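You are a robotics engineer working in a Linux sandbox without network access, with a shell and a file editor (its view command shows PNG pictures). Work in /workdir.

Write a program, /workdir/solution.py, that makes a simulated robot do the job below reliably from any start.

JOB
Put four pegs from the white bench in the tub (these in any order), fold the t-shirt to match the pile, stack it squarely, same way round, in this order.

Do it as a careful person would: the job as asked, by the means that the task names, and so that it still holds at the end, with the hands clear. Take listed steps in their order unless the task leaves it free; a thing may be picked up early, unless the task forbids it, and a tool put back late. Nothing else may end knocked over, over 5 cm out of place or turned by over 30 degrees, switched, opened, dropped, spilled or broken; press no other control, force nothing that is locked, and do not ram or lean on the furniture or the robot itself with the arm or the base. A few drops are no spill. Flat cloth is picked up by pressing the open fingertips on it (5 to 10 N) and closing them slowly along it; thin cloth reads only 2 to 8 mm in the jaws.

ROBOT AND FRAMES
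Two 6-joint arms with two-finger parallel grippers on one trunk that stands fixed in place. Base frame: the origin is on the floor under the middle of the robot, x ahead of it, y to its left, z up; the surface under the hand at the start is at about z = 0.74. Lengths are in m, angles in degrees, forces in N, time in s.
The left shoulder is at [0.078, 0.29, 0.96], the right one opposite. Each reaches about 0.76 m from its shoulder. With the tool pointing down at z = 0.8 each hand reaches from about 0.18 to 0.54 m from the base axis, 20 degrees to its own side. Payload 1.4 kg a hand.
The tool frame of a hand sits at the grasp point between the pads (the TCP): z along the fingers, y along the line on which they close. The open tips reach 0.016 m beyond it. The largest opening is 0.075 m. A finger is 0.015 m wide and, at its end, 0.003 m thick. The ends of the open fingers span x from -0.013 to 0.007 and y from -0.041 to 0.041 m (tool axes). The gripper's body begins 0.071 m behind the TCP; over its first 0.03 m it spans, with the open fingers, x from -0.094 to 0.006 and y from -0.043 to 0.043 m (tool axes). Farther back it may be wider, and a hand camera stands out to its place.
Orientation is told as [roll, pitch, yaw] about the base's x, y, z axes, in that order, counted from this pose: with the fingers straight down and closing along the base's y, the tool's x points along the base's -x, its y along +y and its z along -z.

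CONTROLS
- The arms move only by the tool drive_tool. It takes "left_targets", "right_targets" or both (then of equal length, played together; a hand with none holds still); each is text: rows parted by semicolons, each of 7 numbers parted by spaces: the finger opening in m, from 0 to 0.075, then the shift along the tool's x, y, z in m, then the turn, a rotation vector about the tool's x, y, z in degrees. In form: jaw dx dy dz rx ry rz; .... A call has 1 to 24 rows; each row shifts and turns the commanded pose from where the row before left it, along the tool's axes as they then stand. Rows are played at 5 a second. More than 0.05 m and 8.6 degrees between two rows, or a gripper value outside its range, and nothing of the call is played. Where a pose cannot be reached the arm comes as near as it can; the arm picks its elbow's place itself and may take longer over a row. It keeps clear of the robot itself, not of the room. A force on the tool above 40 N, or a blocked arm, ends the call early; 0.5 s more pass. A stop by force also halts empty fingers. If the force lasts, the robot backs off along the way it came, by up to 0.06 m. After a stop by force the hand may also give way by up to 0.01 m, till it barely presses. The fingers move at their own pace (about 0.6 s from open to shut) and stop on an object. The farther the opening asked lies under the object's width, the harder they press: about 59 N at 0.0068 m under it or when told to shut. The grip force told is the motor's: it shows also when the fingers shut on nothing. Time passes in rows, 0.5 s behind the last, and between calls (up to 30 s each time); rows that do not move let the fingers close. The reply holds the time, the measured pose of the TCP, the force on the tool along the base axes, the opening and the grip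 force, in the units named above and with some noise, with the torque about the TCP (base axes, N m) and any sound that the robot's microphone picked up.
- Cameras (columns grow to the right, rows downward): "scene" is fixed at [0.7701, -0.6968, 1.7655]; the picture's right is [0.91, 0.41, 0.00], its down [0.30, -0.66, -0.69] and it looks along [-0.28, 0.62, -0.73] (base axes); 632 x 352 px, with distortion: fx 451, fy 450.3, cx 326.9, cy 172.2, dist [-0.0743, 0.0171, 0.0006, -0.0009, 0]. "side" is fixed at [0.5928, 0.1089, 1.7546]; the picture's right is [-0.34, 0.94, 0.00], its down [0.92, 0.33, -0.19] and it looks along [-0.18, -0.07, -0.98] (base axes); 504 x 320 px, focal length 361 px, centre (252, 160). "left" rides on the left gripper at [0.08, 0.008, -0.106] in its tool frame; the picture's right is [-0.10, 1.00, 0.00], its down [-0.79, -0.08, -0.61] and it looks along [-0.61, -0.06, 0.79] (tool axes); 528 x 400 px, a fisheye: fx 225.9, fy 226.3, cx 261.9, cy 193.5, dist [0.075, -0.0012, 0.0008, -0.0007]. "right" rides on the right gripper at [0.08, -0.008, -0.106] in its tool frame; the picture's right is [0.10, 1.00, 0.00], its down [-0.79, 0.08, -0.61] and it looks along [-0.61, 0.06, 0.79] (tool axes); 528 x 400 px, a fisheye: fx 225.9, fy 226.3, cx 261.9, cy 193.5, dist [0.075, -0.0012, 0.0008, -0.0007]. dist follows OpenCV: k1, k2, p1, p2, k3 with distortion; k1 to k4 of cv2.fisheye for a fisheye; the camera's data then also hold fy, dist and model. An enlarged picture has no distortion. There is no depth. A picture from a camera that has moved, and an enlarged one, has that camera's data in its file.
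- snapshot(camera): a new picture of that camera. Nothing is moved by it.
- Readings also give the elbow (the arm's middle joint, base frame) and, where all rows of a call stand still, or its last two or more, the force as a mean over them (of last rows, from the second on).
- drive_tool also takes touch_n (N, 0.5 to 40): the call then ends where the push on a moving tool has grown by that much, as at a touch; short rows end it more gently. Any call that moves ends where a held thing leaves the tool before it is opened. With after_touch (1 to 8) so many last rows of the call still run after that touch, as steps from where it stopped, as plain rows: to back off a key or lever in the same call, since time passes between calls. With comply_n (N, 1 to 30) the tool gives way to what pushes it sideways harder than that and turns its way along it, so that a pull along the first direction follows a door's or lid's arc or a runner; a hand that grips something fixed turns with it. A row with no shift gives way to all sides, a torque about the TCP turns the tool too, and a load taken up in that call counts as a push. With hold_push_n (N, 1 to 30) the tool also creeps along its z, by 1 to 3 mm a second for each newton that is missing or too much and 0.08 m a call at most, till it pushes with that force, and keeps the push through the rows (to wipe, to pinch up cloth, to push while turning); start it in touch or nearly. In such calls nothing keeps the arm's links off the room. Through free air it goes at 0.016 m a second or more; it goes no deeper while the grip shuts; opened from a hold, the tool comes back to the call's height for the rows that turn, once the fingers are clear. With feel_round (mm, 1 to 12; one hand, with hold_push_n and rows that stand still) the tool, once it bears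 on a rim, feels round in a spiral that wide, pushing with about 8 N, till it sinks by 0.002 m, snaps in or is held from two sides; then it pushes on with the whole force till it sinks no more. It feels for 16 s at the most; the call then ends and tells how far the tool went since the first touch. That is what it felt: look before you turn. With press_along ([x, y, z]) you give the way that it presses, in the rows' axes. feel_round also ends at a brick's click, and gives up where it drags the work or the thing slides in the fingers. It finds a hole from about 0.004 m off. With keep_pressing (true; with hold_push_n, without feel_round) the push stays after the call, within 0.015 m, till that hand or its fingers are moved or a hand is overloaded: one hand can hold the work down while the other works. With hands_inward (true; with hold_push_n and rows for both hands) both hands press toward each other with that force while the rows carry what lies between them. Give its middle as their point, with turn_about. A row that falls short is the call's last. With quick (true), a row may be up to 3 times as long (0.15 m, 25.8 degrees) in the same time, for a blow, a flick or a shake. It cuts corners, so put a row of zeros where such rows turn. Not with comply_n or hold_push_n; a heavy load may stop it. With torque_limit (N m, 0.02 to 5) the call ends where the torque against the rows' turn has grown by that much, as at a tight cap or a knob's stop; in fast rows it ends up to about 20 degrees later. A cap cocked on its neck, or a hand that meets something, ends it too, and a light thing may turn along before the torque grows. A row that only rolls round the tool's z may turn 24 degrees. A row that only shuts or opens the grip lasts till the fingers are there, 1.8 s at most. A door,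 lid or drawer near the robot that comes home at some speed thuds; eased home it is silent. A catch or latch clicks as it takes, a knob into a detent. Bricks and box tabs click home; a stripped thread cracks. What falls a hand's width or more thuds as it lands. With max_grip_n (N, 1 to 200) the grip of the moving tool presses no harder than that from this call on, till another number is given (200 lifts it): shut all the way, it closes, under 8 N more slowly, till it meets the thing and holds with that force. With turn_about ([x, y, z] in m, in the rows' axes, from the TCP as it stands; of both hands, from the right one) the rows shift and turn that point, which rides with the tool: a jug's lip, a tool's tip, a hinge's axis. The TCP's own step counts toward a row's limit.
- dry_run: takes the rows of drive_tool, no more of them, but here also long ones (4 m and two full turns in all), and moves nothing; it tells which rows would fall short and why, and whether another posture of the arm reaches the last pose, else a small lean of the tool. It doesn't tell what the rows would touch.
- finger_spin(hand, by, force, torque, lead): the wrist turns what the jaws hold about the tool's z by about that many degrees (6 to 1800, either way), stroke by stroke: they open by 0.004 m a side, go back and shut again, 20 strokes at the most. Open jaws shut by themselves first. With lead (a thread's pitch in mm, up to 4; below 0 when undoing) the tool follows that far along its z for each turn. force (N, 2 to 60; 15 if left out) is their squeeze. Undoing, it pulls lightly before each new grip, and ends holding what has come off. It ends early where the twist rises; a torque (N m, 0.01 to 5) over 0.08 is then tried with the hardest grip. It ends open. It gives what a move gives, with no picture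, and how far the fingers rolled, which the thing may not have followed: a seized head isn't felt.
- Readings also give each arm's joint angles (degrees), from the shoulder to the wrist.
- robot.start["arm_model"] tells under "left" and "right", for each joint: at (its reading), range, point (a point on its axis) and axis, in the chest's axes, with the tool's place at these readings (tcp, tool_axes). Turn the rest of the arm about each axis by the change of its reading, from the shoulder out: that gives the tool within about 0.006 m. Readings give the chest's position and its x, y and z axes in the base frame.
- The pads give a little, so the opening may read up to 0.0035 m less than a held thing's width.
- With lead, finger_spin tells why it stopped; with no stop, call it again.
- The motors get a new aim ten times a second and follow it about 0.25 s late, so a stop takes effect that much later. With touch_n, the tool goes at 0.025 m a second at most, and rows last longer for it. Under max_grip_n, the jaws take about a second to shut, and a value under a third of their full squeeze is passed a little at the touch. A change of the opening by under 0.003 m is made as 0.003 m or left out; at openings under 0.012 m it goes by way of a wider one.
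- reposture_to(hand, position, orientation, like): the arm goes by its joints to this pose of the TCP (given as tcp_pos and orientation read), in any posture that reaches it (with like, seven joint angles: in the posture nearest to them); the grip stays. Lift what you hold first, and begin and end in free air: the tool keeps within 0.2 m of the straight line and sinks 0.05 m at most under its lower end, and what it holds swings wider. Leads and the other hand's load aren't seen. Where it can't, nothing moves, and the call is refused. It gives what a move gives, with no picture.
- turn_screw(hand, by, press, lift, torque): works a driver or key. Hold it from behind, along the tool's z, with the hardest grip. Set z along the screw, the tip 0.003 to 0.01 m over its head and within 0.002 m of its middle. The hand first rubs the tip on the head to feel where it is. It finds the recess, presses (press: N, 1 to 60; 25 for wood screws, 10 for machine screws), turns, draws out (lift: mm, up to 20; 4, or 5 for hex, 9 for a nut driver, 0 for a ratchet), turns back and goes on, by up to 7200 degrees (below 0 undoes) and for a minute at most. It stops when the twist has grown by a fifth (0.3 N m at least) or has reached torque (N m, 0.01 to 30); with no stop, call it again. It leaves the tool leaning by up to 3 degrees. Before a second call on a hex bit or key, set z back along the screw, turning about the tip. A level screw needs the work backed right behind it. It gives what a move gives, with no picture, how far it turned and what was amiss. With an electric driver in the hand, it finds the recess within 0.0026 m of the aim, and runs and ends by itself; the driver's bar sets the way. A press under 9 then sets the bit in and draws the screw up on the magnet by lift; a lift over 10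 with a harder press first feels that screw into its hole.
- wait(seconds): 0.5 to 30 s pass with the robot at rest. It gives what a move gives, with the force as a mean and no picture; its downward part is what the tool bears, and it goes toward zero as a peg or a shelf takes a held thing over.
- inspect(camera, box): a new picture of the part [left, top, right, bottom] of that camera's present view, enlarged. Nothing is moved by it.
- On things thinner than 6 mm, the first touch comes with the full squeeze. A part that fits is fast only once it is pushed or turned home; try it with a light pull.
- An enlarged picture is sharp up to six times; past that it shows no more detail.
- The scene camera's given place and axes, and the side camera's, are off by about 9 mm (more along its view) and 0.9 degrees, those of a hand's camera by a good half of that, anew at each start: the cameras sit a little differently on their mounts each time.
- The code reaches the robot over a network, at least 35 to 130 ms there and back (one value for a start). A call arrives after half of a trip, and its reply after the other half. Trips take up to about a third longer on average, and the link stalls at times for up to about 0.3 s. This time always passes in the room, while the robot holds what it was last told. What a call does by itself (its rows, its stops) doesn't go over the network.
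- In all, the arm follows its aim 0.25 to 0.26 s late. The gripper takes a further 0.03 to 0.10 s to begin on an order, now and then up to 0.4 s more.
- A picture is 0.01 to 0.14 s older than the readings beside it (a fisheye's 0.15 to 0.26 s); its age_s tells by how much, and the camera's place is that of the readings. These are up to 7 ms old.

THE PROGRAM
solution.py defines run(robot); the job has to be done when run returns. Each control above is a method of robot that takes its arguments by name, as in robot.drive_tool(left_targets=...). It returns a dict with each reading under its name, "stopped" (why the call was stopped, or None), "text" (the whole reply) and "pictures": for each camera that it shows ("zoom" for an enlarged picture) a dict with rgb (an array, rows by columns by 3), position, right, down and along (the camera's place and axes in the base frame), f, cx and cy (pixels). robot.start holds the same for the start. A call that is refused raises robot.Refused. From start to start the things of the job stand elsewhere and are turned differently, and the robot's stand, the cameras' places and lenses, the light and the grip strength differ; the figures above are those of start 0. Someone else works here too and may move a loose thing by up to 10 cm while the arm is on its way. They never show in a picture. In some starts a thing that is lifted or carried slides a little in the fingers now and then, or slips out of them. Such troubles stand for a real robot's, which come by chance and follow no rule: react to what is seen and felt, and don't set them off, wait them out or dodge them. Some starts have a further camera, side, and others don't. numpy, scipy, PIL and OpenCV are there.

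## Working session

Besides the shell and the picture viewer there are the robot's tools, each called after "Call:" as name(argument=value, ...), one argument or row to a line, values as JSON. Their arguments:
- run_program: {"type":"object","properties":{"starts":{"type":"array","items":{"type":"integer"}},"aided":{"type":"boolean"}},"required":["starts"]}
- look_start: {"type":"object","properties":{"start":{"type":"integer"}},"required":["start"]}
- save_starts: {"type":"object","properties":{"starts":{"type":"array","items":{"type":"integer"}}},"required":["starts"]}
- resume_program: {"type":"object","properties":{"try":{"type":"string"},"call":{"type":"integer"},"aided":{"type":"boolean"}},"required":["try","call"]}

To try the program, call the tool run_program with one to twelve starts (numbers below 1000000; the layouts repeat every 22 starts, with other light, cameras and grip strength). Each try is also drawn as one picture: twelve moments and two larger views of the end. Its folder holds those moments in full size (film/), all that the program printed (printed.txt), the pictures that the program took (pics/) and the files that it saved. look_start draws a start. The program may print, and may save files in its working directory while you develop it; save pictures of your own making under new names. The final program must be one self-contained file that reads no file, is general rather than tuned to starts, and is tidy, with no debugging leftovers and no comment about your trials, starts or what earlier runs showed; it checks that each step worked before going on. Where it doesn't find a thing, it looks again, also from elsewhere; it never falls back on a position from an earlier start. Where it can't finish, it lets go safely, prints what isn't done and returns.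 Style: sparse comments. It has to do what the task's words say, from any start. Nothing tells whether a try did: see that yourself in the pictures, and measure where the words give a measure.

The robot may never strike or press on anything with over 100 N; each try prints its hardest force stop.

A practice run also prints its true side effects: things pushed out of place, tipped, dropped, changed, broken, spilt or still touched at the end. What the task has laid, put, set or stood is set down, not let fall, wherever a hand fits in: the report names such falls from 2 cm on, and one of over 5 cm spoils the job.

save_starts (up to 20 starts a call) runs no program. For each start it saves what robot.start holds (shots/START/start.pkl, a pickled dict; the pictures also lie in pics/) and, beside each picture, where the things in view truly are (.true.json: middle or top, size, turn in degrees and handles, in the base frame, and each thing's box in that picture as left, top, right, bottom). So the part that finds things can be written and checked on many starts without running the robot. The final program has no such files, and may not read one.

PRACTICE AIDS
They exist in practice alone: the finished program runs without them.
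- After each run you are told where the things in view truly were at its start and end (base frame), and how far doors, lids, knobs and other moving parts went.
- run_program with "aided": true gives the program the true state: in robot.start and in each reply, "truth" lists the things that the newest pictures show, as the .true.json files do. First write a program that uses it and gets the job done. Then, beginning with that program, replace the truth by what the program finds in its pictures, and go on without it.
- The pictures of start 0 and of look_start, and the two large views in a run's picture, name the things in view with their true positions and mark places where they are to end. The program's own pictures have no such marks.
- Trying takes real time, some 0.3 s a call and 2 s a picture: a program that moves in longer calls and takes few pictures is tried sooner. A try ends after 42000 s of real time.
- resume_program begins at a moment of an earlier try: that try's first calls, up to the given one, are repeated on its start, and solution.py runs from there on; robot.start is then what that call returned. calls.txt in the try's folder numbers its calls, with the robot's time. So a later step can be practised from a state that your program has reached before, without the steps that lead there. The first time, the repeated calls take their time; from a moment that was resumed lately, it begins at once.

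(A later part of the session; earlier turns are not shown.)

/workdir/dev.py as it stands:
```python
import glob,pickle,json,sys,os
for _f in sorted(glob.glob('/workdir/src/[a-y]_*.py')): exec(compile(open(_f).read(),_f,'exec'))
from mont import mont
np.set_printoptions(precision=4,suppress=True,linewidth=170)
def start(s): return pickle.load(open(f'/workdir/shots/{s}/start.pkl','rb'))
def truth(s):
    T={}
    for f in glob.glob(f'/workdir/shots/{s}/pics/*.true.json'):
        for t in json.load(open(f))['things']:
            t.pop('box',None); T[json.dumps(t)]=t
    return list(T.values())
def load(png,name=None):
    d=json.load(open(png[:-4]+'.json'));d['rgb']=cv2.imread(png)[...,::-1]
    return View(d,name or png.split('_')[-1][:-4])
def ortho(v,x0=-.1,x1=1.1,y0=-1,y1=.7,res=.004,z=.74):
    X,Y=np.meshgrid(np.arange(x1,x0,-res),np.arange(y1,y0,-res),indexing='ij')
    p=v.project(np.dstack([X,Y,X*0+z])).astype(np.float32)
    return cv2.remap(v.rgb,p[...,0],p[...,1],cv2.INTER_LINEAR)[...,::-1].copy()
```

Call:
run_program(
  starts=[1,2,4,5,9,11,12,14,15,17,20,21],
)

```text
start 1: the program ran to its end; ended at 461 s after 275 calls; force stops 0; side effects: none; picture: runs/016_start1/film.png
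truly, at the start (base frame, m): peg middle [0.453, 0.213, 0.748], turned 50.0 degrees; peg tub top [0.562, 0.062, 0.744], turned -46.0 degrees; peg middle [0.69, 0.344, 0.748], turned 27.0 degrees; peg middle [0.286, 0.458, 0.748], turned 148.0 degrees; peg middle [0.531, 0.364, 0.748], turned 136.0 degrees; teal t-shirt middle [0.4, -0.083, 0.77], its own corners (two of the hem, then the upper outer ends) [[0.319, -0.086, 0.742], [0.397, -0.114, 0.745], [0.413, -0.169, 0.741], [0.321, -0.014, 0.741]], the middle of its top edge [0.502, -0.078, 0.749], 18% lying open; tub middle [0.562, 0.062, 0.765], turned -46.0 degrees
truly, at the end (base frame, m): peg middle [0.512, 0.383, 0.752], turned 90.0 degrees; peg tub top [0.478, 0.384, 0.744], turned 1.0 degrees; peg middle [0.459, 0.388, 0.752], turned 92.0 degrees; peg middle [0.486, 0.373, 0.752], turned 89.0 degrees; peg middle [0.484, 0.386, 0.768], turned 180.0 degrees; teal t-shirt middle [0.344, -0.029, 0.751], its own corners (two of the hem, then the upper outer ends) [[0.269, 0.235, 0.749], [0.37, -0.007, 0.745], [0.276, -0.277, 0.749], [0.487, 0.133, 0.743]], the middle of its top edge [0.446, -0.129, 0.748], 49% lying open

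start 2: the program ran to its end; ended at 157 s after 204 calls; force stops 0; side effects: none; picture: runs/016_start2/film.png
truly, at the start (base frame, m): peg middle [0.536, 0.021, 0.748], turned 152.0 degrees; peg tub top [0.727, 0.207, 0.744], turned 121.0 degrees; peg middle [0.421, 0.201, 0.748], turned 70.0 degrees; peg middle [0.357, 0.325, 0.748], turned -177.0 degrees; peg middle [0.547, 0.141, 0.748], turned -103.0 degrees; teal t-shirt middle [0.482, -0.175, 0.77], its own corners (two of the hem, then the upper outer ends) [[0.401, -0.179, 0.742], [0.479, -0.206, 0.745], [0.495, -0.261, 0.741], [0.402, -0.107, 0.741]], the middle of its top edge [0.584, -0.17, 0.749], 18% lying open
truly, at the end (base frame, m): peg middle [0.543, 0.368, 0.752], turned -94.0 degrees; peg tub top [0.515, 0.371, 0.744], turned 178.0 degrees; peg middle [0.486, 0.368, 0.752], turned -90.0 degrees; peg middle [0.519, 0.369, 0.752], turned -88.0 degrees; peg middle [0.511, 0.368, 0.768], turned -2.0 degrees; teal t-shirt middle [0.771, 0.056, 0.759], its own corners (two of the hem, then the upper outer ends) [[0.809, 0.103, 0.742], [0.673, -0.014, 0.742], [0.787, -0.035, 0.741], [0.762, 0.211, 0.741]], the middle of its top edge [0.838, 0.038, 0.743], 28% lying open

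start 4: the program ran to its end; ended at 440 s after 270 calls; force stops 0; side effects: none; picture: runs/016_start4/film.png
truly, at the start (base frame, m): peg middle [0.682, -0.046, 0.748], turned -120.0 degrees; peg tub top [0.334, 0.187, 0.744], turned -70.0 degrees; peg middle [0.67, 0.292, 0.748], turned -97.0 degrees; peg middle [0.503, 0.284, 0.748], turned 172.0 degrees; peg middle [0.327, 0.325, 0.748], turned 85.0 degrees; teal t-shirt middle [0.495, -0.218, 0.77], its own corners (two of the hem, then the upper outer ends) [[0.416, -0.205, 0.742], [0.487, -0.248, 0.745], [0.491, -0.304, 0.741], [0.432, -0.134, 0.741]], the middle of its top edge [0.596, -0.234, 0.749], 18% lying open; tub middle [0.334, 0.187, 0.765], turned -70.0 degrees
truly, at the end (base frame, m): peg middle [0.523, 0.368, 0.752], turned 81.0 degrees; peg tub top [0.489, 0.371, 0.744], turned -1.0 degrees; peg middle [0.461, 0.372, 0.752], turned -90.0 degrees; peg middle [0.489, 0.373, 0.752], turned -90.0 degrees; peg middle [0.491, 0.372, 0.768], turned 180.0 degrees; teal t-shirt middle [0.34, -0.039, 0.749], its own corners (two of the hem, then the upper outer ends) [[0.509, 0.163, 0.751], [0.519, -0.163, 0.749], [0.284, -0.221, 0.78], [0.274, 0.191, 0.752]], the middle of its top edge [0.369, -0.064, 0.76], 56% lying open

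start 5: the program ran to its end; ended at 454 s after 287 calls; force stops 0; side effects: none; picture: runs/016_start5/film.png
truly, at the start (base frame, m): peg middle [0.22, 0.295, 0.748], turned 170.0 degrees; peg tub top [0.354, 0.179, 0.744], turned 111.0 degrees; peg middle [0.492, 0.023, 0.748], turned 175.0 degrees; peg middle [0.627, 0.074, 0.748], turned -61.0 degrees; peg middle [0.709, -0.144, 0.748], turned -122.0 degrees; teal t-shirt middle [0.353, -0.231, 0.77], its own corners (two of the hem, then the upper outer ends) [[0.272, -0.234, 0.742], [0.35, -0.262, 0.745], [0.365, -0.317, 0.741], [0.274, -0.162, 0.741]], the middle of its top edge [0.454, -0.227, 0.749], 17% lying open; tub middle [0.354, 0.179, 0.765], turned 111.0 degrees
truly, at the end (base frame, m): peg middle [0.487, 0.385, 0.752], turned 90.0 degrees; peg tub top [0.481, 0.377, 0.744], turned -180.0 degrees; peg middle [0.516, 0.381, 0.752], turned -89.0 degrees; peg middle [0.458, 0.366, 0.752], turned 97.0 degrees; peg middle [0.483, 0.379, 0.768], turned 6.0 degrees; teal t-shirt middle [0.395, 0.025, 0.748], its own corners (two of the hem, then the upper outer ends) [[0.372, 0.244, 0.775], [0.579, 0.222, 0.742], [0.575, -0.142, 0.743], [0.374, -0.052, 0.765]], the middle of its top edge [0.299, -0.173, 0.742], 67% lying open

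start 9: the program ran to its end; ended at 442 s after 280 calls; force stops 0; side effects: none; picture: runs/016_start9/film.png
truly, at the start (base frame, m): peg middle [0.319, 0.027, 0.748], turned -26.0 degrees; peg tub top [0.686, -0.059, 0.744], turned -85.0 degrees; peg middle [0.398, 0.214, 0.748], turned -154.0 degrees; peg middle [0.445, 0.13, 0.748], turned -151.0 degrees; peg middle [0.576, 0.186, 0.748], turned -78.0 degrees; teal t-shirt middle [0.46, -0.12, 0.77], its own corners (two of the hem, then the upper outer ends) [[0.383, -0.142, 0.742], [0.465, -0.15, 0.745], [0.493, -0.2, 0.741], [0.367, -0.071, 0.741]], the middle of its top edge [0.558, -0.091, 0.749], 17% lying open; tub middle [0.686, -0.059, 0.765], turned -85.0 degrees
truly, at the end (base frame, m): peg middle [0.508, 0.378, 0.752], turned -87.0 degrees; peg tub top [0.476, 0.378, 0.744], turned -1.0 degrees; peg middle [0.446, 0.375, 0.752], turned -85.0 degrees; peg middle [0.478, 0.373, 0.752], turned 89.0 degrees; peg middle [0.477, 0.376, 0.768], turned -6.0 degrees; teal t-shirt middle [0.48, 0.03, 0.748], its own corners (two of the hem, then the upper outer ends) [[0.353, 0.215, 0.763], [0.309, -0.095, 0.768], [0.497, -0.158, 0.744], [0.582, 0.176, 0.741]], the middle of its top edge [0.686, -0.011, 0.742], 69% lying open

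start 11: the program ran to its end; ended at 423 s after 262 calls; force stops 0; side effects: none; picture: runs/016_start11/film.png
truly, at the start (base frame, m): peg middle [0.244, 0.296, 0.748], turned 150.0 degrees; peg tub top [0.685, 0.222, 0.744], turned 113.0 degrees; peg middle [0.375, 0.005, 0.748], turned 139.0 degrees; peg middle [0.563, 0.009, 0.748], turned 5.0 degrees; peg middle [0.373, 0.093, 0.748], turned -137.0 degrees; teal t-shirt middle [0.349, -0.216, 0.77], its own corners (two of the hem, then the upper outer ends) [[0.269, -0.226, 0.742], [0.349, -0.247, 0.745], [0.37, -0.3, 0.741], [0.264, -0.154, 0.741]], the middle of its top edge [0.45, -0.202, 0.749], 18% lying open
truly, at the end (base frame, m): peg middle [0.473, 0.362, 0.752], turned -91.0 degrees; peg tub top [0.494, 0.364, 0.744], turned 178.0 degrees; peg middle [0.446, 0.358, 0.751], turned 82.0 degrees; peg middle [0.501, 0.36, 0.752], turned -90.0 degrees; peg middle [0.502, 0.355, 0.768], turned 125.0 degrees; teal t-shirt middle [0.437, 0.076, 0.751], its own corners (two of the hem, then the upper outer ends) [[0.308, -0.112, 0.761], [0.475, -0.16, 0.742], [0.712, 0.117, 0.757], [0.338, 0.147, 0.781]], the middle of its top edge [0.5, 0.139, 0.746], 60% lying open

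start 12: the program ran to its end; ended at 408 s after 254 calls; force stops 0; side effects: none; picture: runs/016_start12/film.png
truly, at the start (base frame, m): peg middle [0.451, 0.417, 0.748], turned 14.0 degrees; peg tub top [0.674, 0.404, 0.744], turned -63.0 degrees; peg middle [0.368, -0.01, 0.748], turned -106.0 degrees; peg middle [0.518, 0.046, 0.748], turned 26.0 degrees; peg middle [0.46, 0.266, 0.748], turned 150.0 degrees; teal t-shirt middle [0.558, -0.203, 0.77], its own corners (two of the hem, then the upper outer ends) [[0.486, -0.237, 0.742], [0.568, -0.232, 0.745], [0.604, -0.276, 0.741], [0.458, -0.17, 0.741]], the middle of its top edge [0.65, -0.158, 0.749], 18% lying open
truly, at the end (base frame, m): peg middle [0.448, 0.37, 0.752], turned 96.0 degrees; peg tub top [0.476, 0.377, 0.744], turned -179.0 degrees; peg middle [0.506, 0.378, 0.752], turned -91.0 degrees; peg middle [0.477, 0.379, 0.752], turned -89.0 degrees; peg middle [0.48, 0.374, 0.768], turned 173.0 degrees; teal t-shirt middle [0.4, 0.102, 0.755], its own corners (two of the hem, then the upper outer ends) [[0.497, 0.164, 0.742], [0.523, -0.016, 0.742], [0.347, -0.146, 0.756], [0.448, 0.252, 0.757]], the middle of its top edge [0.395, 0.103, 0.747], 38% lying open

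start 14: the program ran to its end; ended at 451 s after 277 calls; force stops 0; side effects: none; picture: runs/016_start14/film.png
truly, at the start (base frame, m): peg middle [0.448, 0.075, 0.748], turned 168.0 degrees; peg tub top [0.644, -0.01, 0.744], turned 59.0 degrees; peg middle [0.385, 0.321, 0.748], turned 37.0 degrees; peg middle [0.732, 0.386, 0.748], turned 105.0 degrees; peg middle [0.264, 0.263, 0.748], turned 12.0 degrees; teal t-shirt middle [0.352, -0.22, 0.77], its own corners (two of the hem, then the upper outer ends) [[0.271, -0.214, 0.742], [0.346, -0.25, 0.745], [0.356, -0.306, 0.741], [0.28, -0.142, 0.741]], the middle of its top edge [0.453, -0.225, 0.749], 18% lying open
truly, at the end (base frame, m): peg middle [0.528, 0.397, 0.768], turned 89.0 degrees; peg tub top [0.528, 0.391, 0.744], turned 89.0 degrees; peg middle [0.53, 0.355, 0.752], turned 4.0 degrees; peg middle [0.532, 0.421, 0.752], turned 173.0 degrees; peg middle [0.525, 0.395, 0.752], turned -4.0 degrees; teal t-shirt middle [0.411, 0.004, 0.75], its own corners (two of the hem, then the upper outer ends) [[0.316, 0.22, 0.746], [0.506, 0.241, 0.742], [0.638, -0.088, 0.742], [0.406, -0.12, 0.778]], the middle of its top edge [0.386, -0.105, 0.742], 64% lying open

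start 15: the program ran to its end; ended at 451 s after 285 calls; force stops 0; side effects: none; picture: runs/016_start15/film.png
truly, at the start (base frame, m): peg middle [0.565, 0.294, 0.748], turned 170.0 degrees; peg tub top [0.761, 0.068, 0.744], turned -17.0 degrees; peg middle [0.361, 0.047, 0.748], turned 40.0 degrees; peg middle [0.551, 0.066, 0.748], turned 102.0 degrees; peg middle [0.455, 0.336, 0.748], turned 171.0 degrees; teal t-shirt middle [0.501, -0.102, 0.77], its own corners (two of the hem, then the upper outer ends) [[0.428, -0.136, 0.742], [0.511, -0.132, 0.745], [0.546, -0.176, 0.741], [0.402, -0.069, 0.741]], the middle of its top edge [0.593, -0.059, 0.749], 18% lying open
truly, at the end (base frame, m): peg middle [0.499, 0.39, 0.752], turned -92.0 degrees; peg tub top [0.474, 0.388, 0.744], turned 1.0 degrees; peg middle [0.448, 0.389, 0.752], turned 91.0 degrees; peg middle [0.474, 0.388, 0.752], turned 90.0 degrees; peg middle [0.474, 0.388, 0.768], turned -180.0 degrees; teal t-shirt middle [0.404, 0.019, 0.751], its own corners (two of the hem, then the upper outer ends) [[0.303, -0.159, 0.746], [0.493, -0.221, 0.742], [0.61, 0.001, 0.741], [0.309, 0.227, 0.753]], the middle of its top edge [0.419, 0.179, 0.742], 60% lying open

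start 17: the program ran to its end; ended at 454 s after 273 calls; force stops 0; side effects: none; picture: runs/016_start17/film.png
truly, at the start (base frame, m): peg middle [0.552, 0.373, 0.748], turned 87.0 degrees; peg tub top [0.746, 0.177, 0.744], turned -152.0 degrees; peg middle [0.335, 0.205, 0.748], turned -42.0 degrees; peg middle [0.353, -0.053, 0.748], turned -7.0 degrees; peg middle [0.352, 0.118, 0.748], turned 28.0 degrees; teal t-shirt middle [0.526, -0.245, 0.77], its own corners (two of the hem, then the upper outer ends) [[0.452, -0.277, 0.742], [0.535, -0.275, 0.745], [0.569, -0.321, 0.741], [0.428, -0.209, 0.741]], the middle of its top edge [0.619, -0.204, 0.749], 18% lying open
truly, at the end (base frame, m): peg middle [0.424, 0.359, 0.752], turned 10.0 degrees; peg tub top [0.423, 0.387, 0.744], turned -90.0 degrees; peg middle [0.424, 0.42, 0.752], turned -2.0 degrees; peg middle [0.424, 0.388, 0.752], turned 1.0 degrees; peg middle [0.431, 0.385, 0.768], turned 92.0 degrees; teal t-shirt middle [0.418, -0.036, 0.754], its own corners (two of the hem, then the upper outer ends) [[0.31, -0.143, 0.767], [0.527, -0.174, 0.767], [0.623, -0.022, 0.744], [0.244, 0.049, 0.741]], the middle of its top edge [0.462, 0.083, 0.746], 45% lying open

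start 20: the program ran to its end; ended at 433 s after 296 calls; force stops 3, the hardest at 94 N; side effects: wash peg4 was dropped, not set down; peg was let fall 11 cm into its place; picture: runs/016_start20/film.png
truly, at the start (base frame, m): peg middle [0.286, -0.035, 0.748], turned -14.0 degrees; peg tub top [0.733, 0.008, 0.744], turned -92.0 degrees; peg middle [0.536, 0.352, 0.748], turned 126.0 degrees; peg middle [0.661, 0.174, 0.748], turned -14.0 degrees; peg middle [0.337, 0.288, 0.748], turned -132.0 degrees; teal t-shirt middle [0.441, -0.168, 0.77], its own corners (two of the hem, then the upper outer ends) [[0.36, -0.163, 0.742], [0.435, -0.198, 0.745], [0.446, -0.254, 0.741], [0.369, -0.091, 0.741]], the middle of its top edge [0.542, -0.172, 0.749], 18% lying open
truly, at the end (base frame, m): peg tub top [0.364, -0.023, 0.744], turned 110.0 degrees; peg middle [0.661, 0.174, 0.748], turned -14.0 degrees; teal t-shirt middle [0.451, 0.007, 0.762], its own corners (two of the hem, then the upper outer ends) [[0.532, -0.078, 0.746], [0.34, -0.113, 0.801], [0.241, 0.12, 0.745], [0.716, -0.01, 0.749]], the middle of its top edge [0.499, 0.157, 0.743], 56% lying open

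start 21: the program ran to its end; ended at 464 s after 302 calls; force stops 0; side effects: none; picture: runs/016_start21/film.png
truly, at the start (base frame, m): peg middle [0.557, 0.308, 0.748], turned -175.0 degrees; peg tub top [0.771, 0.447, 0.744], turned -123.0 degrees; peg middle [0.256, 0.503, 0.748], turned 94.0 degrees; peg middle [0.478, 0.226, 0.748], turned 136.0 degrees; peg middle [0.456, 0.541, 0.748], turned 41.0 degrees; teal t-shirt middle [0.416, 0.088, 0.77], its own corners (two of the hem, then the upper outer ends) [[0.337, 0.097, 0.742], [0.409, 0.058, 0.745], [0.416, 0.001, 0.741], [0.35, 0.169, 0.741]], the middle of its top edge [0.518, 0.077, 0.749], 18% lying open
truly, at the end (base frame, m): peg middle [0.481, 0.4, 0.752], turned 93.0 degrees; peg tub top [0.462, 0.387, 0.744], turned 1.0 degrees; peg middle [0.438, 0.399, 0.752], turned -96.0 degrees; peg middle [0.458, 0.364, 0.776], turned 87.0 degrees; peg middle [0.463, 0.402, 0.768], turned 179.0 degrees; teal t-shirt middle [0.34, 0.003, 0.749], its own corners (two of the hem, then the upper outer ends) [[0.528, 0.182, 0.742], [0.501, -0.163, 0.748], [0.281, -0.253, 0.758], [0.256, 0.261, 0.761]], the middle of its top edge [0.356, 0.008, 0.746], 59% lying open
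```

```bash
cd /workdir; cat show.py; for s in 1 2 20; do echo == $s; grep -v "truth\|stretch" runs/016_start$s/log.txt | cut -c1-170 | tail -n 60; done
```

```text
# usage: show.py dir... [res=] [cols=] [only=labels] [cam=]
exec(open('/workdir/dev.py').read())
def log(*a): pass
def steps(d):
    out=[]
    with open(d+'/steps.pkl','rb') as f:
        while True:
            try: s=pickle.load(f)
            except Exception: return out
            S=[]
            for v in s['sights']:
                o=Sight.__new__(Sight);o.__dict__.update(v);h,w=o.rgb.shape[:2];o.masks={'clear':np.unpackbits(v['clear'])[:h*w].reshape(h,w).astype(np.float32)}
                patch=o.project(at(Grid((0.3,-0.65),(0.8,0.4),0.02).xy,BENCH));patch=o.rgb[tuple(patch[o.inside(patch)].astype(int).T[::-1])];patch=patch if len(patch)>20 else o.rgb[::8,::8].reshape(-1,3)
                o.white=np.median(patch[patch.min(1)>=np.percentile(patch.min(1),80)],0);o.colour=np.moveaxis(o.rgb/np.float32(np.maximum(o.white,1)),-1,0);S.append(o)
            s['sights']=S;out.append(s)
def top(s,box=(.17,.85,-.36,.38),res=.004,z=.75,cam=None,lines=True):
    X,Y=np.meshgrid(np.arange(box[1],box[0],-res),np.arange(box[3],box[2],-res),indexing='ij');im=np.zeros(X.shape+(3,),np.uint8)
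    for v in s['sights'][::-1]:
        if cam and v.name!=cam: continue
        p=v.project(np.dstack([X,Y,X*0+z])).astype(np.float32);m=cv2.remap(v.masks['clear'],p,None,1)>(.5 if not cam else -1)
        im[m]=np.clip(cv2.remap(v.rgb,p,None,cv2.INTER_CUBIC)[m]/v.white*235,0,255)[:,::-1]
    px=lambda p:np.int32((np.array([box[1],box[3]])-np.array(p)[:,:2])[:,::-1]/res)
    if lines:
        for l in s['lines']: cv2.polylines(im,[px(l)],len(l)==4 or len(l)>30,(0,255,255) if len(l)==2 else(0,0,255))
        if s.get('pile'): cv2.polylines(im,[px(Frame(*s['pile']).world(corners_of(PILE_HALF)))],True,(255,0,0))
    return im
if __name__=='__main__':
    K=dict(res=.004,cols=10,only=None,cam=None,box=(.17,.85,-.36,.38),z=.75,lines=True);K.update({a.split('=')[0]:eval(a.split('=')[1]) for a in sys.argv[1:] if '=' in a});ims=[];L=[]
    for d in [a for a in sys.argv[1:] if '=' not in a]:
        for s in steps(d):
            if 'pile' not in s or K['only'] and s['label'] not in K['only']: continue
            b=K['box']
            if s['label']=='push' or s['label']=='end' and s['outline'] is None: b=(b[0],b[1],s['pile'][0][1]-(b[3]-b[2])/2,s['pile'][0][1]+(b[3]-b[2])/2)
            ims.append(top(s,b,K['res'],K['z'],K['cam'],K['lines']));L.append(d.rstrip('/').split('/')[-1].split('start')[-1]+' '+s['label'])
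    mont(ims,K['cols'],'/workdir/v/a.png',L)
== 1
[127 188s 1543] seen [['tub', array([0.488, 0.379]), 0], ['pile', array([ 0.464, -0.506]), 11]] 0.8662
[127 188s 1543] match 0.3877 False [ 0.372 -0.026] 91.1596 0.0864
[127 188s 1543] choice any [[0.4772, 0.1099], [0.3099, -0.2644]] 1.3948
[128 194s 1650] pinched [[0.4851, 0.1135, 0.7428], [0.3137, -0.2694, 0.7392]] [0.0027, 0.003] [6.9, 7.7]
[139 207s 2118] seen [['tub', array([0.489, 0.379]), -180], ['pile', array([ 0.464, -0.506]), 11]] 0.8684
[139 207s 2118] match 0.4323 False [ 0.325 -0.069] 81.4358 0.0894
[139 207s 2118] choice hem [[0.5097, 0.1233], [0.467, -0.1588]] 1.4596
[140 213s 2219] pinched [[0.5173, 0.126, 0.7431], [0.4714, -0.1635, 0.7351]] [0.0025, 0.0025] [6.1, 4.6]
[150 230s 2663] seen [['tub', array([0.489, 0.379]), 0], ['pile', array([ 0.464, -0.506]), 11]] 0.8683
[150 230s 2663] match 0.5445 True [0.531 0.007] 170.0424 0.1237
[150 230s 2663] choice side [[0.3056, -0.0869], [0.537, -0.1312]] 1.7893
[150 230s 2663] swing 0.0
[151 236s 2764] pinched [[0.3, -0.0966, 0.7469], [0.5387, -0.1389, 0.7369]] [0.004, 0.0037] [9.2, 5.1]
[156 243s 2971] landed [[0.4209, array([0.044, 0.047]), 90.7672]]
[162 255s 3268] seen [['tub', array([0.489, 0.379]), 0], ['pile', array([ 0.464, -0.506]), 11]] 0.8674
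[162 255s 3268] one side 0.6282 [0.366 0.09 ] 93.7644 [0.6154, 0.0, 0.375] True
[162 255s 3268] match 0.6282 False [0.366 0.09 ] 93.7644 0.1067
[162 255s 3268] choice hem [[0.3031, 0.2668], [0.5158, 0.1961]] None
[162 255s 3268] choice hem [[0.5158, 0.1961], [0.3031, 0.2668]] 3.9737
[164 263s 3368] pinched [[0.5286, 0.2014, 0.7464], [0.3032, 0.2779, 0.7453]] [0.0032, 0.004] [9.6, 5.3]
[174 286s 4069] seen [['tub', array([0.489, 0.379]), 0], ['pile', array([ 0.464, -0.506]), 11]] 0.8672
[174 286s 4069] match 0.5773 False [ 0.492 -0.03 ] 168.8607 0.0973
[174 286s 4069] choice any [[0.3204, 0.1709], [0.5499, 0.1463]] None
[174 286s 4069] choice any [[0.5499, 0.1463], [0.3204, 0.1709]] 3.3378
[176 294s 4174] pinched [[0.5635, 0.1489, 0.746], [0.3192, 0.1834, 0.7437]] [0.0032, 0.0045] [7.5, 6.2]
[187 314s 4581] seen [['tub', array([0.489, 0.379]), 0], ['pile', array([ 0.464, -0.506]), 11]] 0.8647
[187 314s 4581] match 0.452 False [ 0.387 -0.119] -128.5814 0.0877
[187 314s 4581] choice hem [[0.6005, -0.0224], [0.4505, -0.2164]] 2.2376
[188 319s 4734] pinched [[0.6115, -0.0257, 0.7482], [0.455, -0.2216, 0.7365]] [0.0025, 0.0027] [5.7, 4.8]
[199 333s 5171] seen [['tub', array([0.489, 0.379]), 0], ['pile', array([ 0.464, -0.508]), 10]] 0.8702
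[199 333s 5171] match 0.7185 False [0.473 0.027] -107.8326 0.1351
[199 333s 5171] choice any [[0.7331, 0.0488], [0.3013, -0.1068]] None
[199 333s 5171] choice any [[0.3013, -0.1068], [0.7331, 0.0488]] None
[199 333s 5171] choice any [[0.6739, 0.0176], [0.3013, -0.1068]] 2.8992
[200 339s 5264] pinched [[0.6756, 0.004, 0.7482], [0.2981, -0.1066, 0.7393]] [0.002, 0.005] [6.7, 7.1]
[210 353s 5653] seen [['tub', array([0.489, 0.379]), 0], ['pile', array([ 0.464, -0.506]), 11]] 0.8668
[210 353s 5653] match 0.4454 False [ 0.379 -0.025] 91.6538 0.0755
[210 353s 5653] choice any [[0.463, -0.1211], [0.298, -0.2385]] 3.5277
[211 358s 5720] pinched [[0.4737, -0.1285, 0.7488], [0.298, -0.2418, 0.7381]] [0.0035, 0.0037] [4.0, 6.9]
[223 373s 6012] seen [['tub', array([0.488, 0.379]), 0], ['pile', array([ 0.464, -0.506]), 11]] 0.8668
[223 373s 6012] match 0.4413 False [ 0.328 -0.026] -107.6349 0.0977
[223 373s 6012] choice any [[0.5936, 0.002], [0.3813, -0.2074]] 2.2071
[224 379s 6063] pinched [[0.6047, -0.0021, 0.7479], [0.3825, -0.212, 0.7384]] [0.0018, 0.0045] [5.8, 5.0]
[235 392s 6263] seen [['tub', array([0.489, 0.379]), -180], ['pile', array([ 0.464, -0.508]), 10]] 0.8735
[235 392s 6263] match 0.4612 False [ 0.376 -0.046] 92.4075 0.1061
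[235 392s 6263] choice any [[0.5799, -0.0444], [0.2981, -0.2226]] None
[235 392s 6263] choice any [[0.2981, -0.2226], [0.5799, -0.0444]] 8.3683
[236 399s 6311] pinched [[0.2968, -0.2385, 0.7519], [0.5882, -0.0484, 0.7379]] [0.004, 0.0027] [7.4, 4.2]
[242 406s 6431]   > left hand out of reach, approached as far as the arm can: row 1 (row 1: joint 6 at its end (1 is at the shoulder); short by 0.003 m and 10.0 degrees)
[242 406s 6431] FAIL a movement was stopped (out of reach)
[251 416s 6554] seen [['tub', array([0.489, 0.379]), 0], ['pile', array([ 0.464, -0.506]), 11]] 0.8659
[251 416s 6554] match 0.3888 False [ 0.455 -0.041] -139.2302 0.0557
[251 416s 6554] choice any [[0.3936, 0.1907], [0.416, -0.1171]] 1.2217
[252 422s 6615] pinched [[0.3921, 0.1887, 0.7461], [0.408, -0.1169, 0.7365]] [0.003, 0.0045] [9.5, 5.1]
[264 436s 7062] seen [['tub', array([0.488, 0.377]), -180], ['pile', array([ 0.464, -0.506]), 11]] 0.8674
[264 436s 7062] match 0.5167 False [0.283 0.009] 135.9679 0.0963
[264 436s 7062] choice any [[0.3047, 0.2574], [0.2727, -0.1547]] 1.4348
[265 442s 7151] pinched [[0.3048, 0.2635, 0.741], [0.2692, -0.1548, 0.7382]] [0.003, 0.0035] [9.3, 5.9]
[275 460s 7528] seen [['tub', array([0.489, 0.377]), 0], ['pile', array([ 0.464, -0.506]), 11]] 0.8673
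[275 460s 7528] END 14 loose False 
== 2
[192 140s 1051] choice any [[0.73, -0.0479], [0.6822, -0.0156]] None
[192 140s 1051] choice any [[0.8235, -0.0436], [0.73, -0.0479]] None
[192 140s 1051] choice any [[0.73, -0.0479], [0.8235, -0.0436]] None
[192 140s 1051] choice any [[0.8531, -0.0198], [0.8235, -0.0436]] None
[192 140s 1051] choice any [[0.8608, 0.0141], [0.8235, -0.0436]] None
[192 140s 1051] choice any [[0.8608, 0.0141], [0.8531, -0.0198]] None
[192 140s 1051] FAIL no two corners of the shirt are within reach
[196 140s 1059] seen [['tub', array([0.513, 0.377]), -180], ['pile', array([ 0.532, -0.453]), 20]] 0.8613
[196 140s 1059] match 0.3773 False [ 0.659 -0.028] 178.6802 0.0468
[196 140s 1059] choice any [[0.7716, 0.2127], [0.7299, -0.048]] None
[196 140s 1059] choice any [[0.7716, 0.2127], [0.853, -0.0199]] None
[196 140s 1059] choice any [[0.7716, 0.2127], [0.6822, -0.0155]] None
[196 140s 1059] choice any [[0.7716, 0.2127], [0.8235, -0.0441]] None
[196 140s 1059] choice any [[0.6822, -0.0155], [0.8235, -0.0441]] None
[196 140s 1059] choice any [[0.8235, -0.0441], [0.6822, -0.0155]] None
[196 140s 1059] choice any [[0.7716, 0.2127], [0.8611, 0.0138]] None
[196 140s 1059] choice any [[0.6822, -0.0155], [0.853, -0.0199]] None
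[196 140s 1059] choice any [[0.853, -0.0199], [0.6822, -0.0155]] None
[196 140s 1059] choice any [[0.8611, 0.0138], [0.6822, -0.0155]] None
[196 140s 1059] choice any [[0.6822, -0.0155], [0.8611, 0.0138]] None
[196 140s 1059] choice any [[0.8611, 0.0138], [0.7299, -0.048]] None
[196 140s 1059] choice any [[0.7299, -0.048], [0.8611, 0.0138]] None
[196 140s 1059] choice any [[0.853, -0.0199], [0.7299, -0.048]] None
[196 140s 1059] choice any [[0.7299, -0.048], [0.853, -0.0199]] None
[196 140s 1060] choice any [[0.6822, -0.0155], [0.7299, -0.048]] None
[196 140s 1060] choice any [[0.7299, -0.048], [0.6822, -0.0155]] None
[196 140s 1060] choice any [[0.8235, -0.0441], [0.7299, -0.048]] None
[196 140s 1060] choice any [[0.7299, -0.048], [0.8235, -0.0441]] None
[196 140s 1060] choice any [[0.8611, 0.0138], [0.8235, -0.0441]] None
[196 140s 1060] choice any [[0.853, -0.0199], [0.8235, -0.0441]] None
[196 140s 1060] choice any [[0.8611, 0.0138], [0.853, -0.0199]] None
[196 140s 1060] FAIL no two corners of the shirt are within reach
[200 140s 1067] seen [['tub', array([0.513, 0.377]), -180], ['pile', array([ 0.532, -0.453]), 20]] 0.8613
[200 140s 1067] match 0.381 False [ 0.659 -0.028] 178.4263 0.0469
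[200 140s 1067] choice any [[0.7707, 0.2132], [0.6822, -0.0157]] None
[200 140s 1068] choice any [[0.7707, 0.2132], [0.73, -0.048]] None
[200 140s 1068] choice any [[0.7707, 0.2132], [0.8181, -0.0437]] None
[200 140s 1068] choice any [[0.7707, 0.2132], [0.8599, 0.015]] None
[200 140s 1068] choice any [[0.7707, 0.2132], [0.8537, -0.0189]] None
[200 140s 1068] choice any [[0.6822, -0.0157], [0.8181, -0.0437]] None
[200 140s 1068] choice any [[0.8181, -0.0437], [0.6822, -0.0157]] None
[200 140s 1068] choice any [[0.6822, -0.0157], [0.8537, -0.0189]] None
[200 140s 1068] choice any [[0.8537, -0.0189], [0.6822, -0.0157]] None
[200 140s 1068] choice any [[0.8599, 0.015], [0.6822, -0.0157]] None
[200 140s 1068] choice any [[0.6822, -0.0157], [0.8599, 0.015]] None
[200 140s 1068] choice any [[0.6822, -0.0157], [0.73, -0.048]] None
[200 140s 1068] choice any [[0.73, -0.048], [0.6822, -0.0157]] None
[200 140s 1068] choice any [[0.8599, 0.015], [0.73, -0.048]] None
[200 140s 1068] choice any [[0.73, -0.048], [0.8599, 0.015]] None
[200 140s 1068] choice any [[0.8537, -0.0189], [0.73, -0.048]] None
[200 140s 1068] choice any [[0.73, -0.048], [0.8537, -0.0189]] None
[200 140s 1068] choice any [[0.8181, -0.0437], [0.73, -0.048]] None
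[200 140s 1068] choice any [[0.73, -0.048], [0.8181, -0.0437]] None
[200 140s 1068] choice any [[0.8599, 0.015], [0.8181, -0.0437]] None
[200 140s 1068] choice any [[0.8537, -0.0189], [0.8181, -0.0437]] None
[200 140s 1068] choice any [[0.8181, -0.0437], [0.8537, -0.0189]] None
[200 140s 1068] choice any [[0.8599, 0.015], [0.8537, -0.0189]] None
[200 140s 1068] FAIL no two corners of the shirt are within reach
[204 140s 1076] seen [['tub', array([0.513, 0.376]), -180], ['pile', array([ 0.532, -0.453]), 20]] 0.8635
[204 140s 1076] END 25 loose False 
== 20
[172 224s 2641] seen [['pile', array([ 0.49 , -0.472]), 17]] 0.8505
[172 224s 2641] match 0.5568 True [0.517 0.025] 173.1003 0.1302
[172 224s 2641] choice side [[0.284, -0.0994], [0.5421, -0.18]] 1.639
[173 230s 2738] pinched [[0.2773, -0.1052, 0.7449], [0.5463, -0.1884, 0.738]] [0.0044, 0.0031] [9.2, 4.2]
[178 236s 2955] landed [[0.7443, array([0.009, 0.002]), 93.114]]
[184 244s 3076] seen [['pile', array([ 0.492, -0.472]), 17]] 0.859
[184 244s 3077] one side 1.1878 [0.389 0.044] 91.747 [1.0, 0.5667, 0.8333] True
[184 244s 3077] match 1.1878 False [0.389 0.044] 91.747 0.1268
[184 244s 3077] choice side [[0.5411, 0.2282], [0.6367, -0.0575]] 2.1709
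[185 249s 3181] pinched [[0.5492, 0.2314, 0.7409], [0.6443, -0.0617, 0.7399]] [0.0054, 0.0034] [6.9, 3.3]
[190 256s 3431] landed [[0.5428, array([0.029, 0.039]), 90.735]]
[196 262s 3600] seen [['pile', array([ 0.494, -0.474]), 18]] 0.8638
[196 262s 3600] one side 1.0151 [0.346 0.07 ] 90.4558 [1.0, 0.4, 0.125] False
[196 262s 3600] match 1.0151 False [0.346 0.07 ] 90.4558 0.1156
[196 262s 3600] choice any [[0.2563, 0.2792], [0.2907, -0.1361]] 1.3883
[197 268s 3710] pinched [[0.2551, 0.2835, 0.7425], [0.291, -0.1401, 0.7398]] [0.0037, 0.0027] [12.9, 4.8]
[207 280s 4077] seen [['tub', array([0.474, 0.209]), 14], ['pile', array([ 0.494, -0.472]), 18]] 0.8512
[207 280s 4077] match 0.4772 False [ 0.373 -0.031] 88.0322 0.0804
[207 280s 4077] choice any [[0.4666, 0.1307], [0.4413, -0.1712]] 1.4592
[208 285s 4173] pinched [[0.4746, 0.1324, 0.7403], [0.4504, -0.173, 0.7375]] [0.0024, 0.0027] [6.0, 4.9]
[218 298s 4434] seen [['pile', array([ 0.492, -0.474]), 17]] 0.8508
[218 298s 4434] match 0.5428 False [ 0.363 -0.017] 85.6127 0.1018
[218 298s 4434] choice hem [[0.3019, 0.2138], [0.5517, 0.1757]] None
[218 298s 4434] choice hem [[0.5517, 0.1757], [0.3019, 0.2138]] 3.8236
[219 304s 4500] pinched [[0.5642, 0.1809, 0.7433], [0.3022, 0.2271, 0.7471]] [0.0027, 0.0031] [5.7, 5.9]
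[230 319s 5001] seen [['tub', array([0.436, 0.213]), -180], ['pile', array([ 0.492, -0.472]), 18]] 0.8514
[230 319s 5001] match 0.5486 True [0.52  0.023] 177.6623 0.1322
[230 319s 5001] choice side [[0.3107, -0.1077], [0.5772, -0.1912]] 1.8066
[231 325s 5107] pinched [[0.304, -0.1168, 0.7452], [0.5828, -0.2007, 0.7394]] [0.0034, 0.0041] [8.0, 5.4]
[236 332s 5359] landed [[0.6681, array([-0.002,  0.047]), 88.7013]]
[242 338s 5550] seen [['pile', array([ 0.492, -0.47 ]), 18]] 0.8603
[242 338s 5550] one side 0.9006 [0.346 0.038] 85.894 [0.4231, 0.8333, 0.8333] True
[242 338s 5550] crease [0.077 0.105] 0.0188
[242 338s 5550] match 0.9006 False [0.346 0.038] 85.894 0.118
[242 338s 5550] choice side [[0.5002, 0.2312], [0.5743, -0.0888]] 1.7217
[243 344s 5653] pinched [[0.5086, 0.2355, 0.7407], [0.5855, -0.0922, 0.7392]] [0.0024, 0.0034] [4.8, 4.1]
[248 351s 5860] landed [[0.5271, array([0.022, 0.019]), 90.3835]]
[254 358s 5952] seen [['tub', array([0.447, 0.246]), 34], ['pile', array([ 0.489, -0.468]), 17]] 0.8451
[254 358s 5952] one side 0.836 [0.372 0.054] 90.0434 [0.5385, 0.1333, 0.625] False
[254 358s 5952] match 0.836 False [0.372 0.054] 90.0434 0.112
[254 358s 5952] choice side [[0.5373, 0.2068], [0.6076, -0.0493]] 2.095
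[255 363s 5992] pinched [[0.5423, 0.2115, 0.7406], [0.6184, -0.0521, 0.7399]] [0.0034, 0.0027] [6.2, 4.3]
[260 370s 6105] landed [[0.5015, array([0.044, 0.059]), 87.6295]]
[266 386s 6332] seen [['pile', array([ 0.493, -0.473]), 18]] 0.8496
[266 386s 6332] one side 0.8151 [0.324 0.082] 87.2299 [0.5385, 0.0667, 0.4583] True
[266 386s 6332] match 0.8151 False [0.324 0.082] 87.2299 0.1115
[266 386s 6332] choice hem [[0.2633, 0.276], [0.4802, 0.2031]] 2.5602
[267 392s 6388] pinched [[0.2641, 0.2772, 0.7421], [0.4931, 0.2083, 0.7492]] [0.0037, 0.0054] [13.8, 3.7]
[277 404s 6655] seen [['tub', array([ 0.346, -0.043]), 72], ['pile', array([ 0.491, -0.471]), 17]] 0.8295
[277 404s 6655] match 0.5128 False [ 0.305 -0.051] 67.2952 0.0642
[277 404s 6655] choice any [[0.5109, 0.1056], [0.2783, -0.0848]] 1.5507
[278 407s 6676]   > stopped in row 11 (right hand): the force on the tool passed its limit at 94 N (the readings are from after the stop); the commanded pose is now the m
[278 407s 6676] FAIL a movement was stopped (stopped in row 11 (right hand): the force on the tool passed its limit at 94 N (the readings are from after the stop); the co
[284 412s 6765] seen [['tub', array([ 0.319, -0.014]), 106], ['pile', array([ 0.493, -0.473]), 18]] 0.8604
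[284 412s 6765] match 0.4993 False [ 0.434 -0.052] 156.1979 0.0741
[284 412s 6765] choice hem [[0.3078, 0.1715], [0.5112, 0.1049]] None
[284 412s 6765] choice hem [[0.5112, 0.1049], [0.3078, 0.1715]] 3.3792
[285 418s 6902] pinched [[0.522, 0.1079, 0.7438], [0.3048, 0.1913, 0.7486]] [0.0034, 0.0027] [3.3, 8.3]
[296 432s 7286] seen [['pile', array([ 0.488, -0.47 ]), 17]] 0.8407
[296 432s 7286] END 16 loose False 
```

```bash
cd /workdir; export OPENBLAS_NUM_THREADS=1; python3 show.py runs/016_start1 runs/016_start2 runs/016_start4 runs/016_start5 res=.0045 cols=11; cp v/a.png v/a1.png; python3 show.py runs/016_start9 runs/016_start11 runs/016_start12 runs/016_start14 res=.0045 cols=11; cp v/a.png v/a2.png; python3 show.py runs/016_start15 runs/016_start17 runs/016_start20 runs/016_start21 res=.0045 cols=11; cp v/a.png v/a3.png
```

```text
(no output)
```

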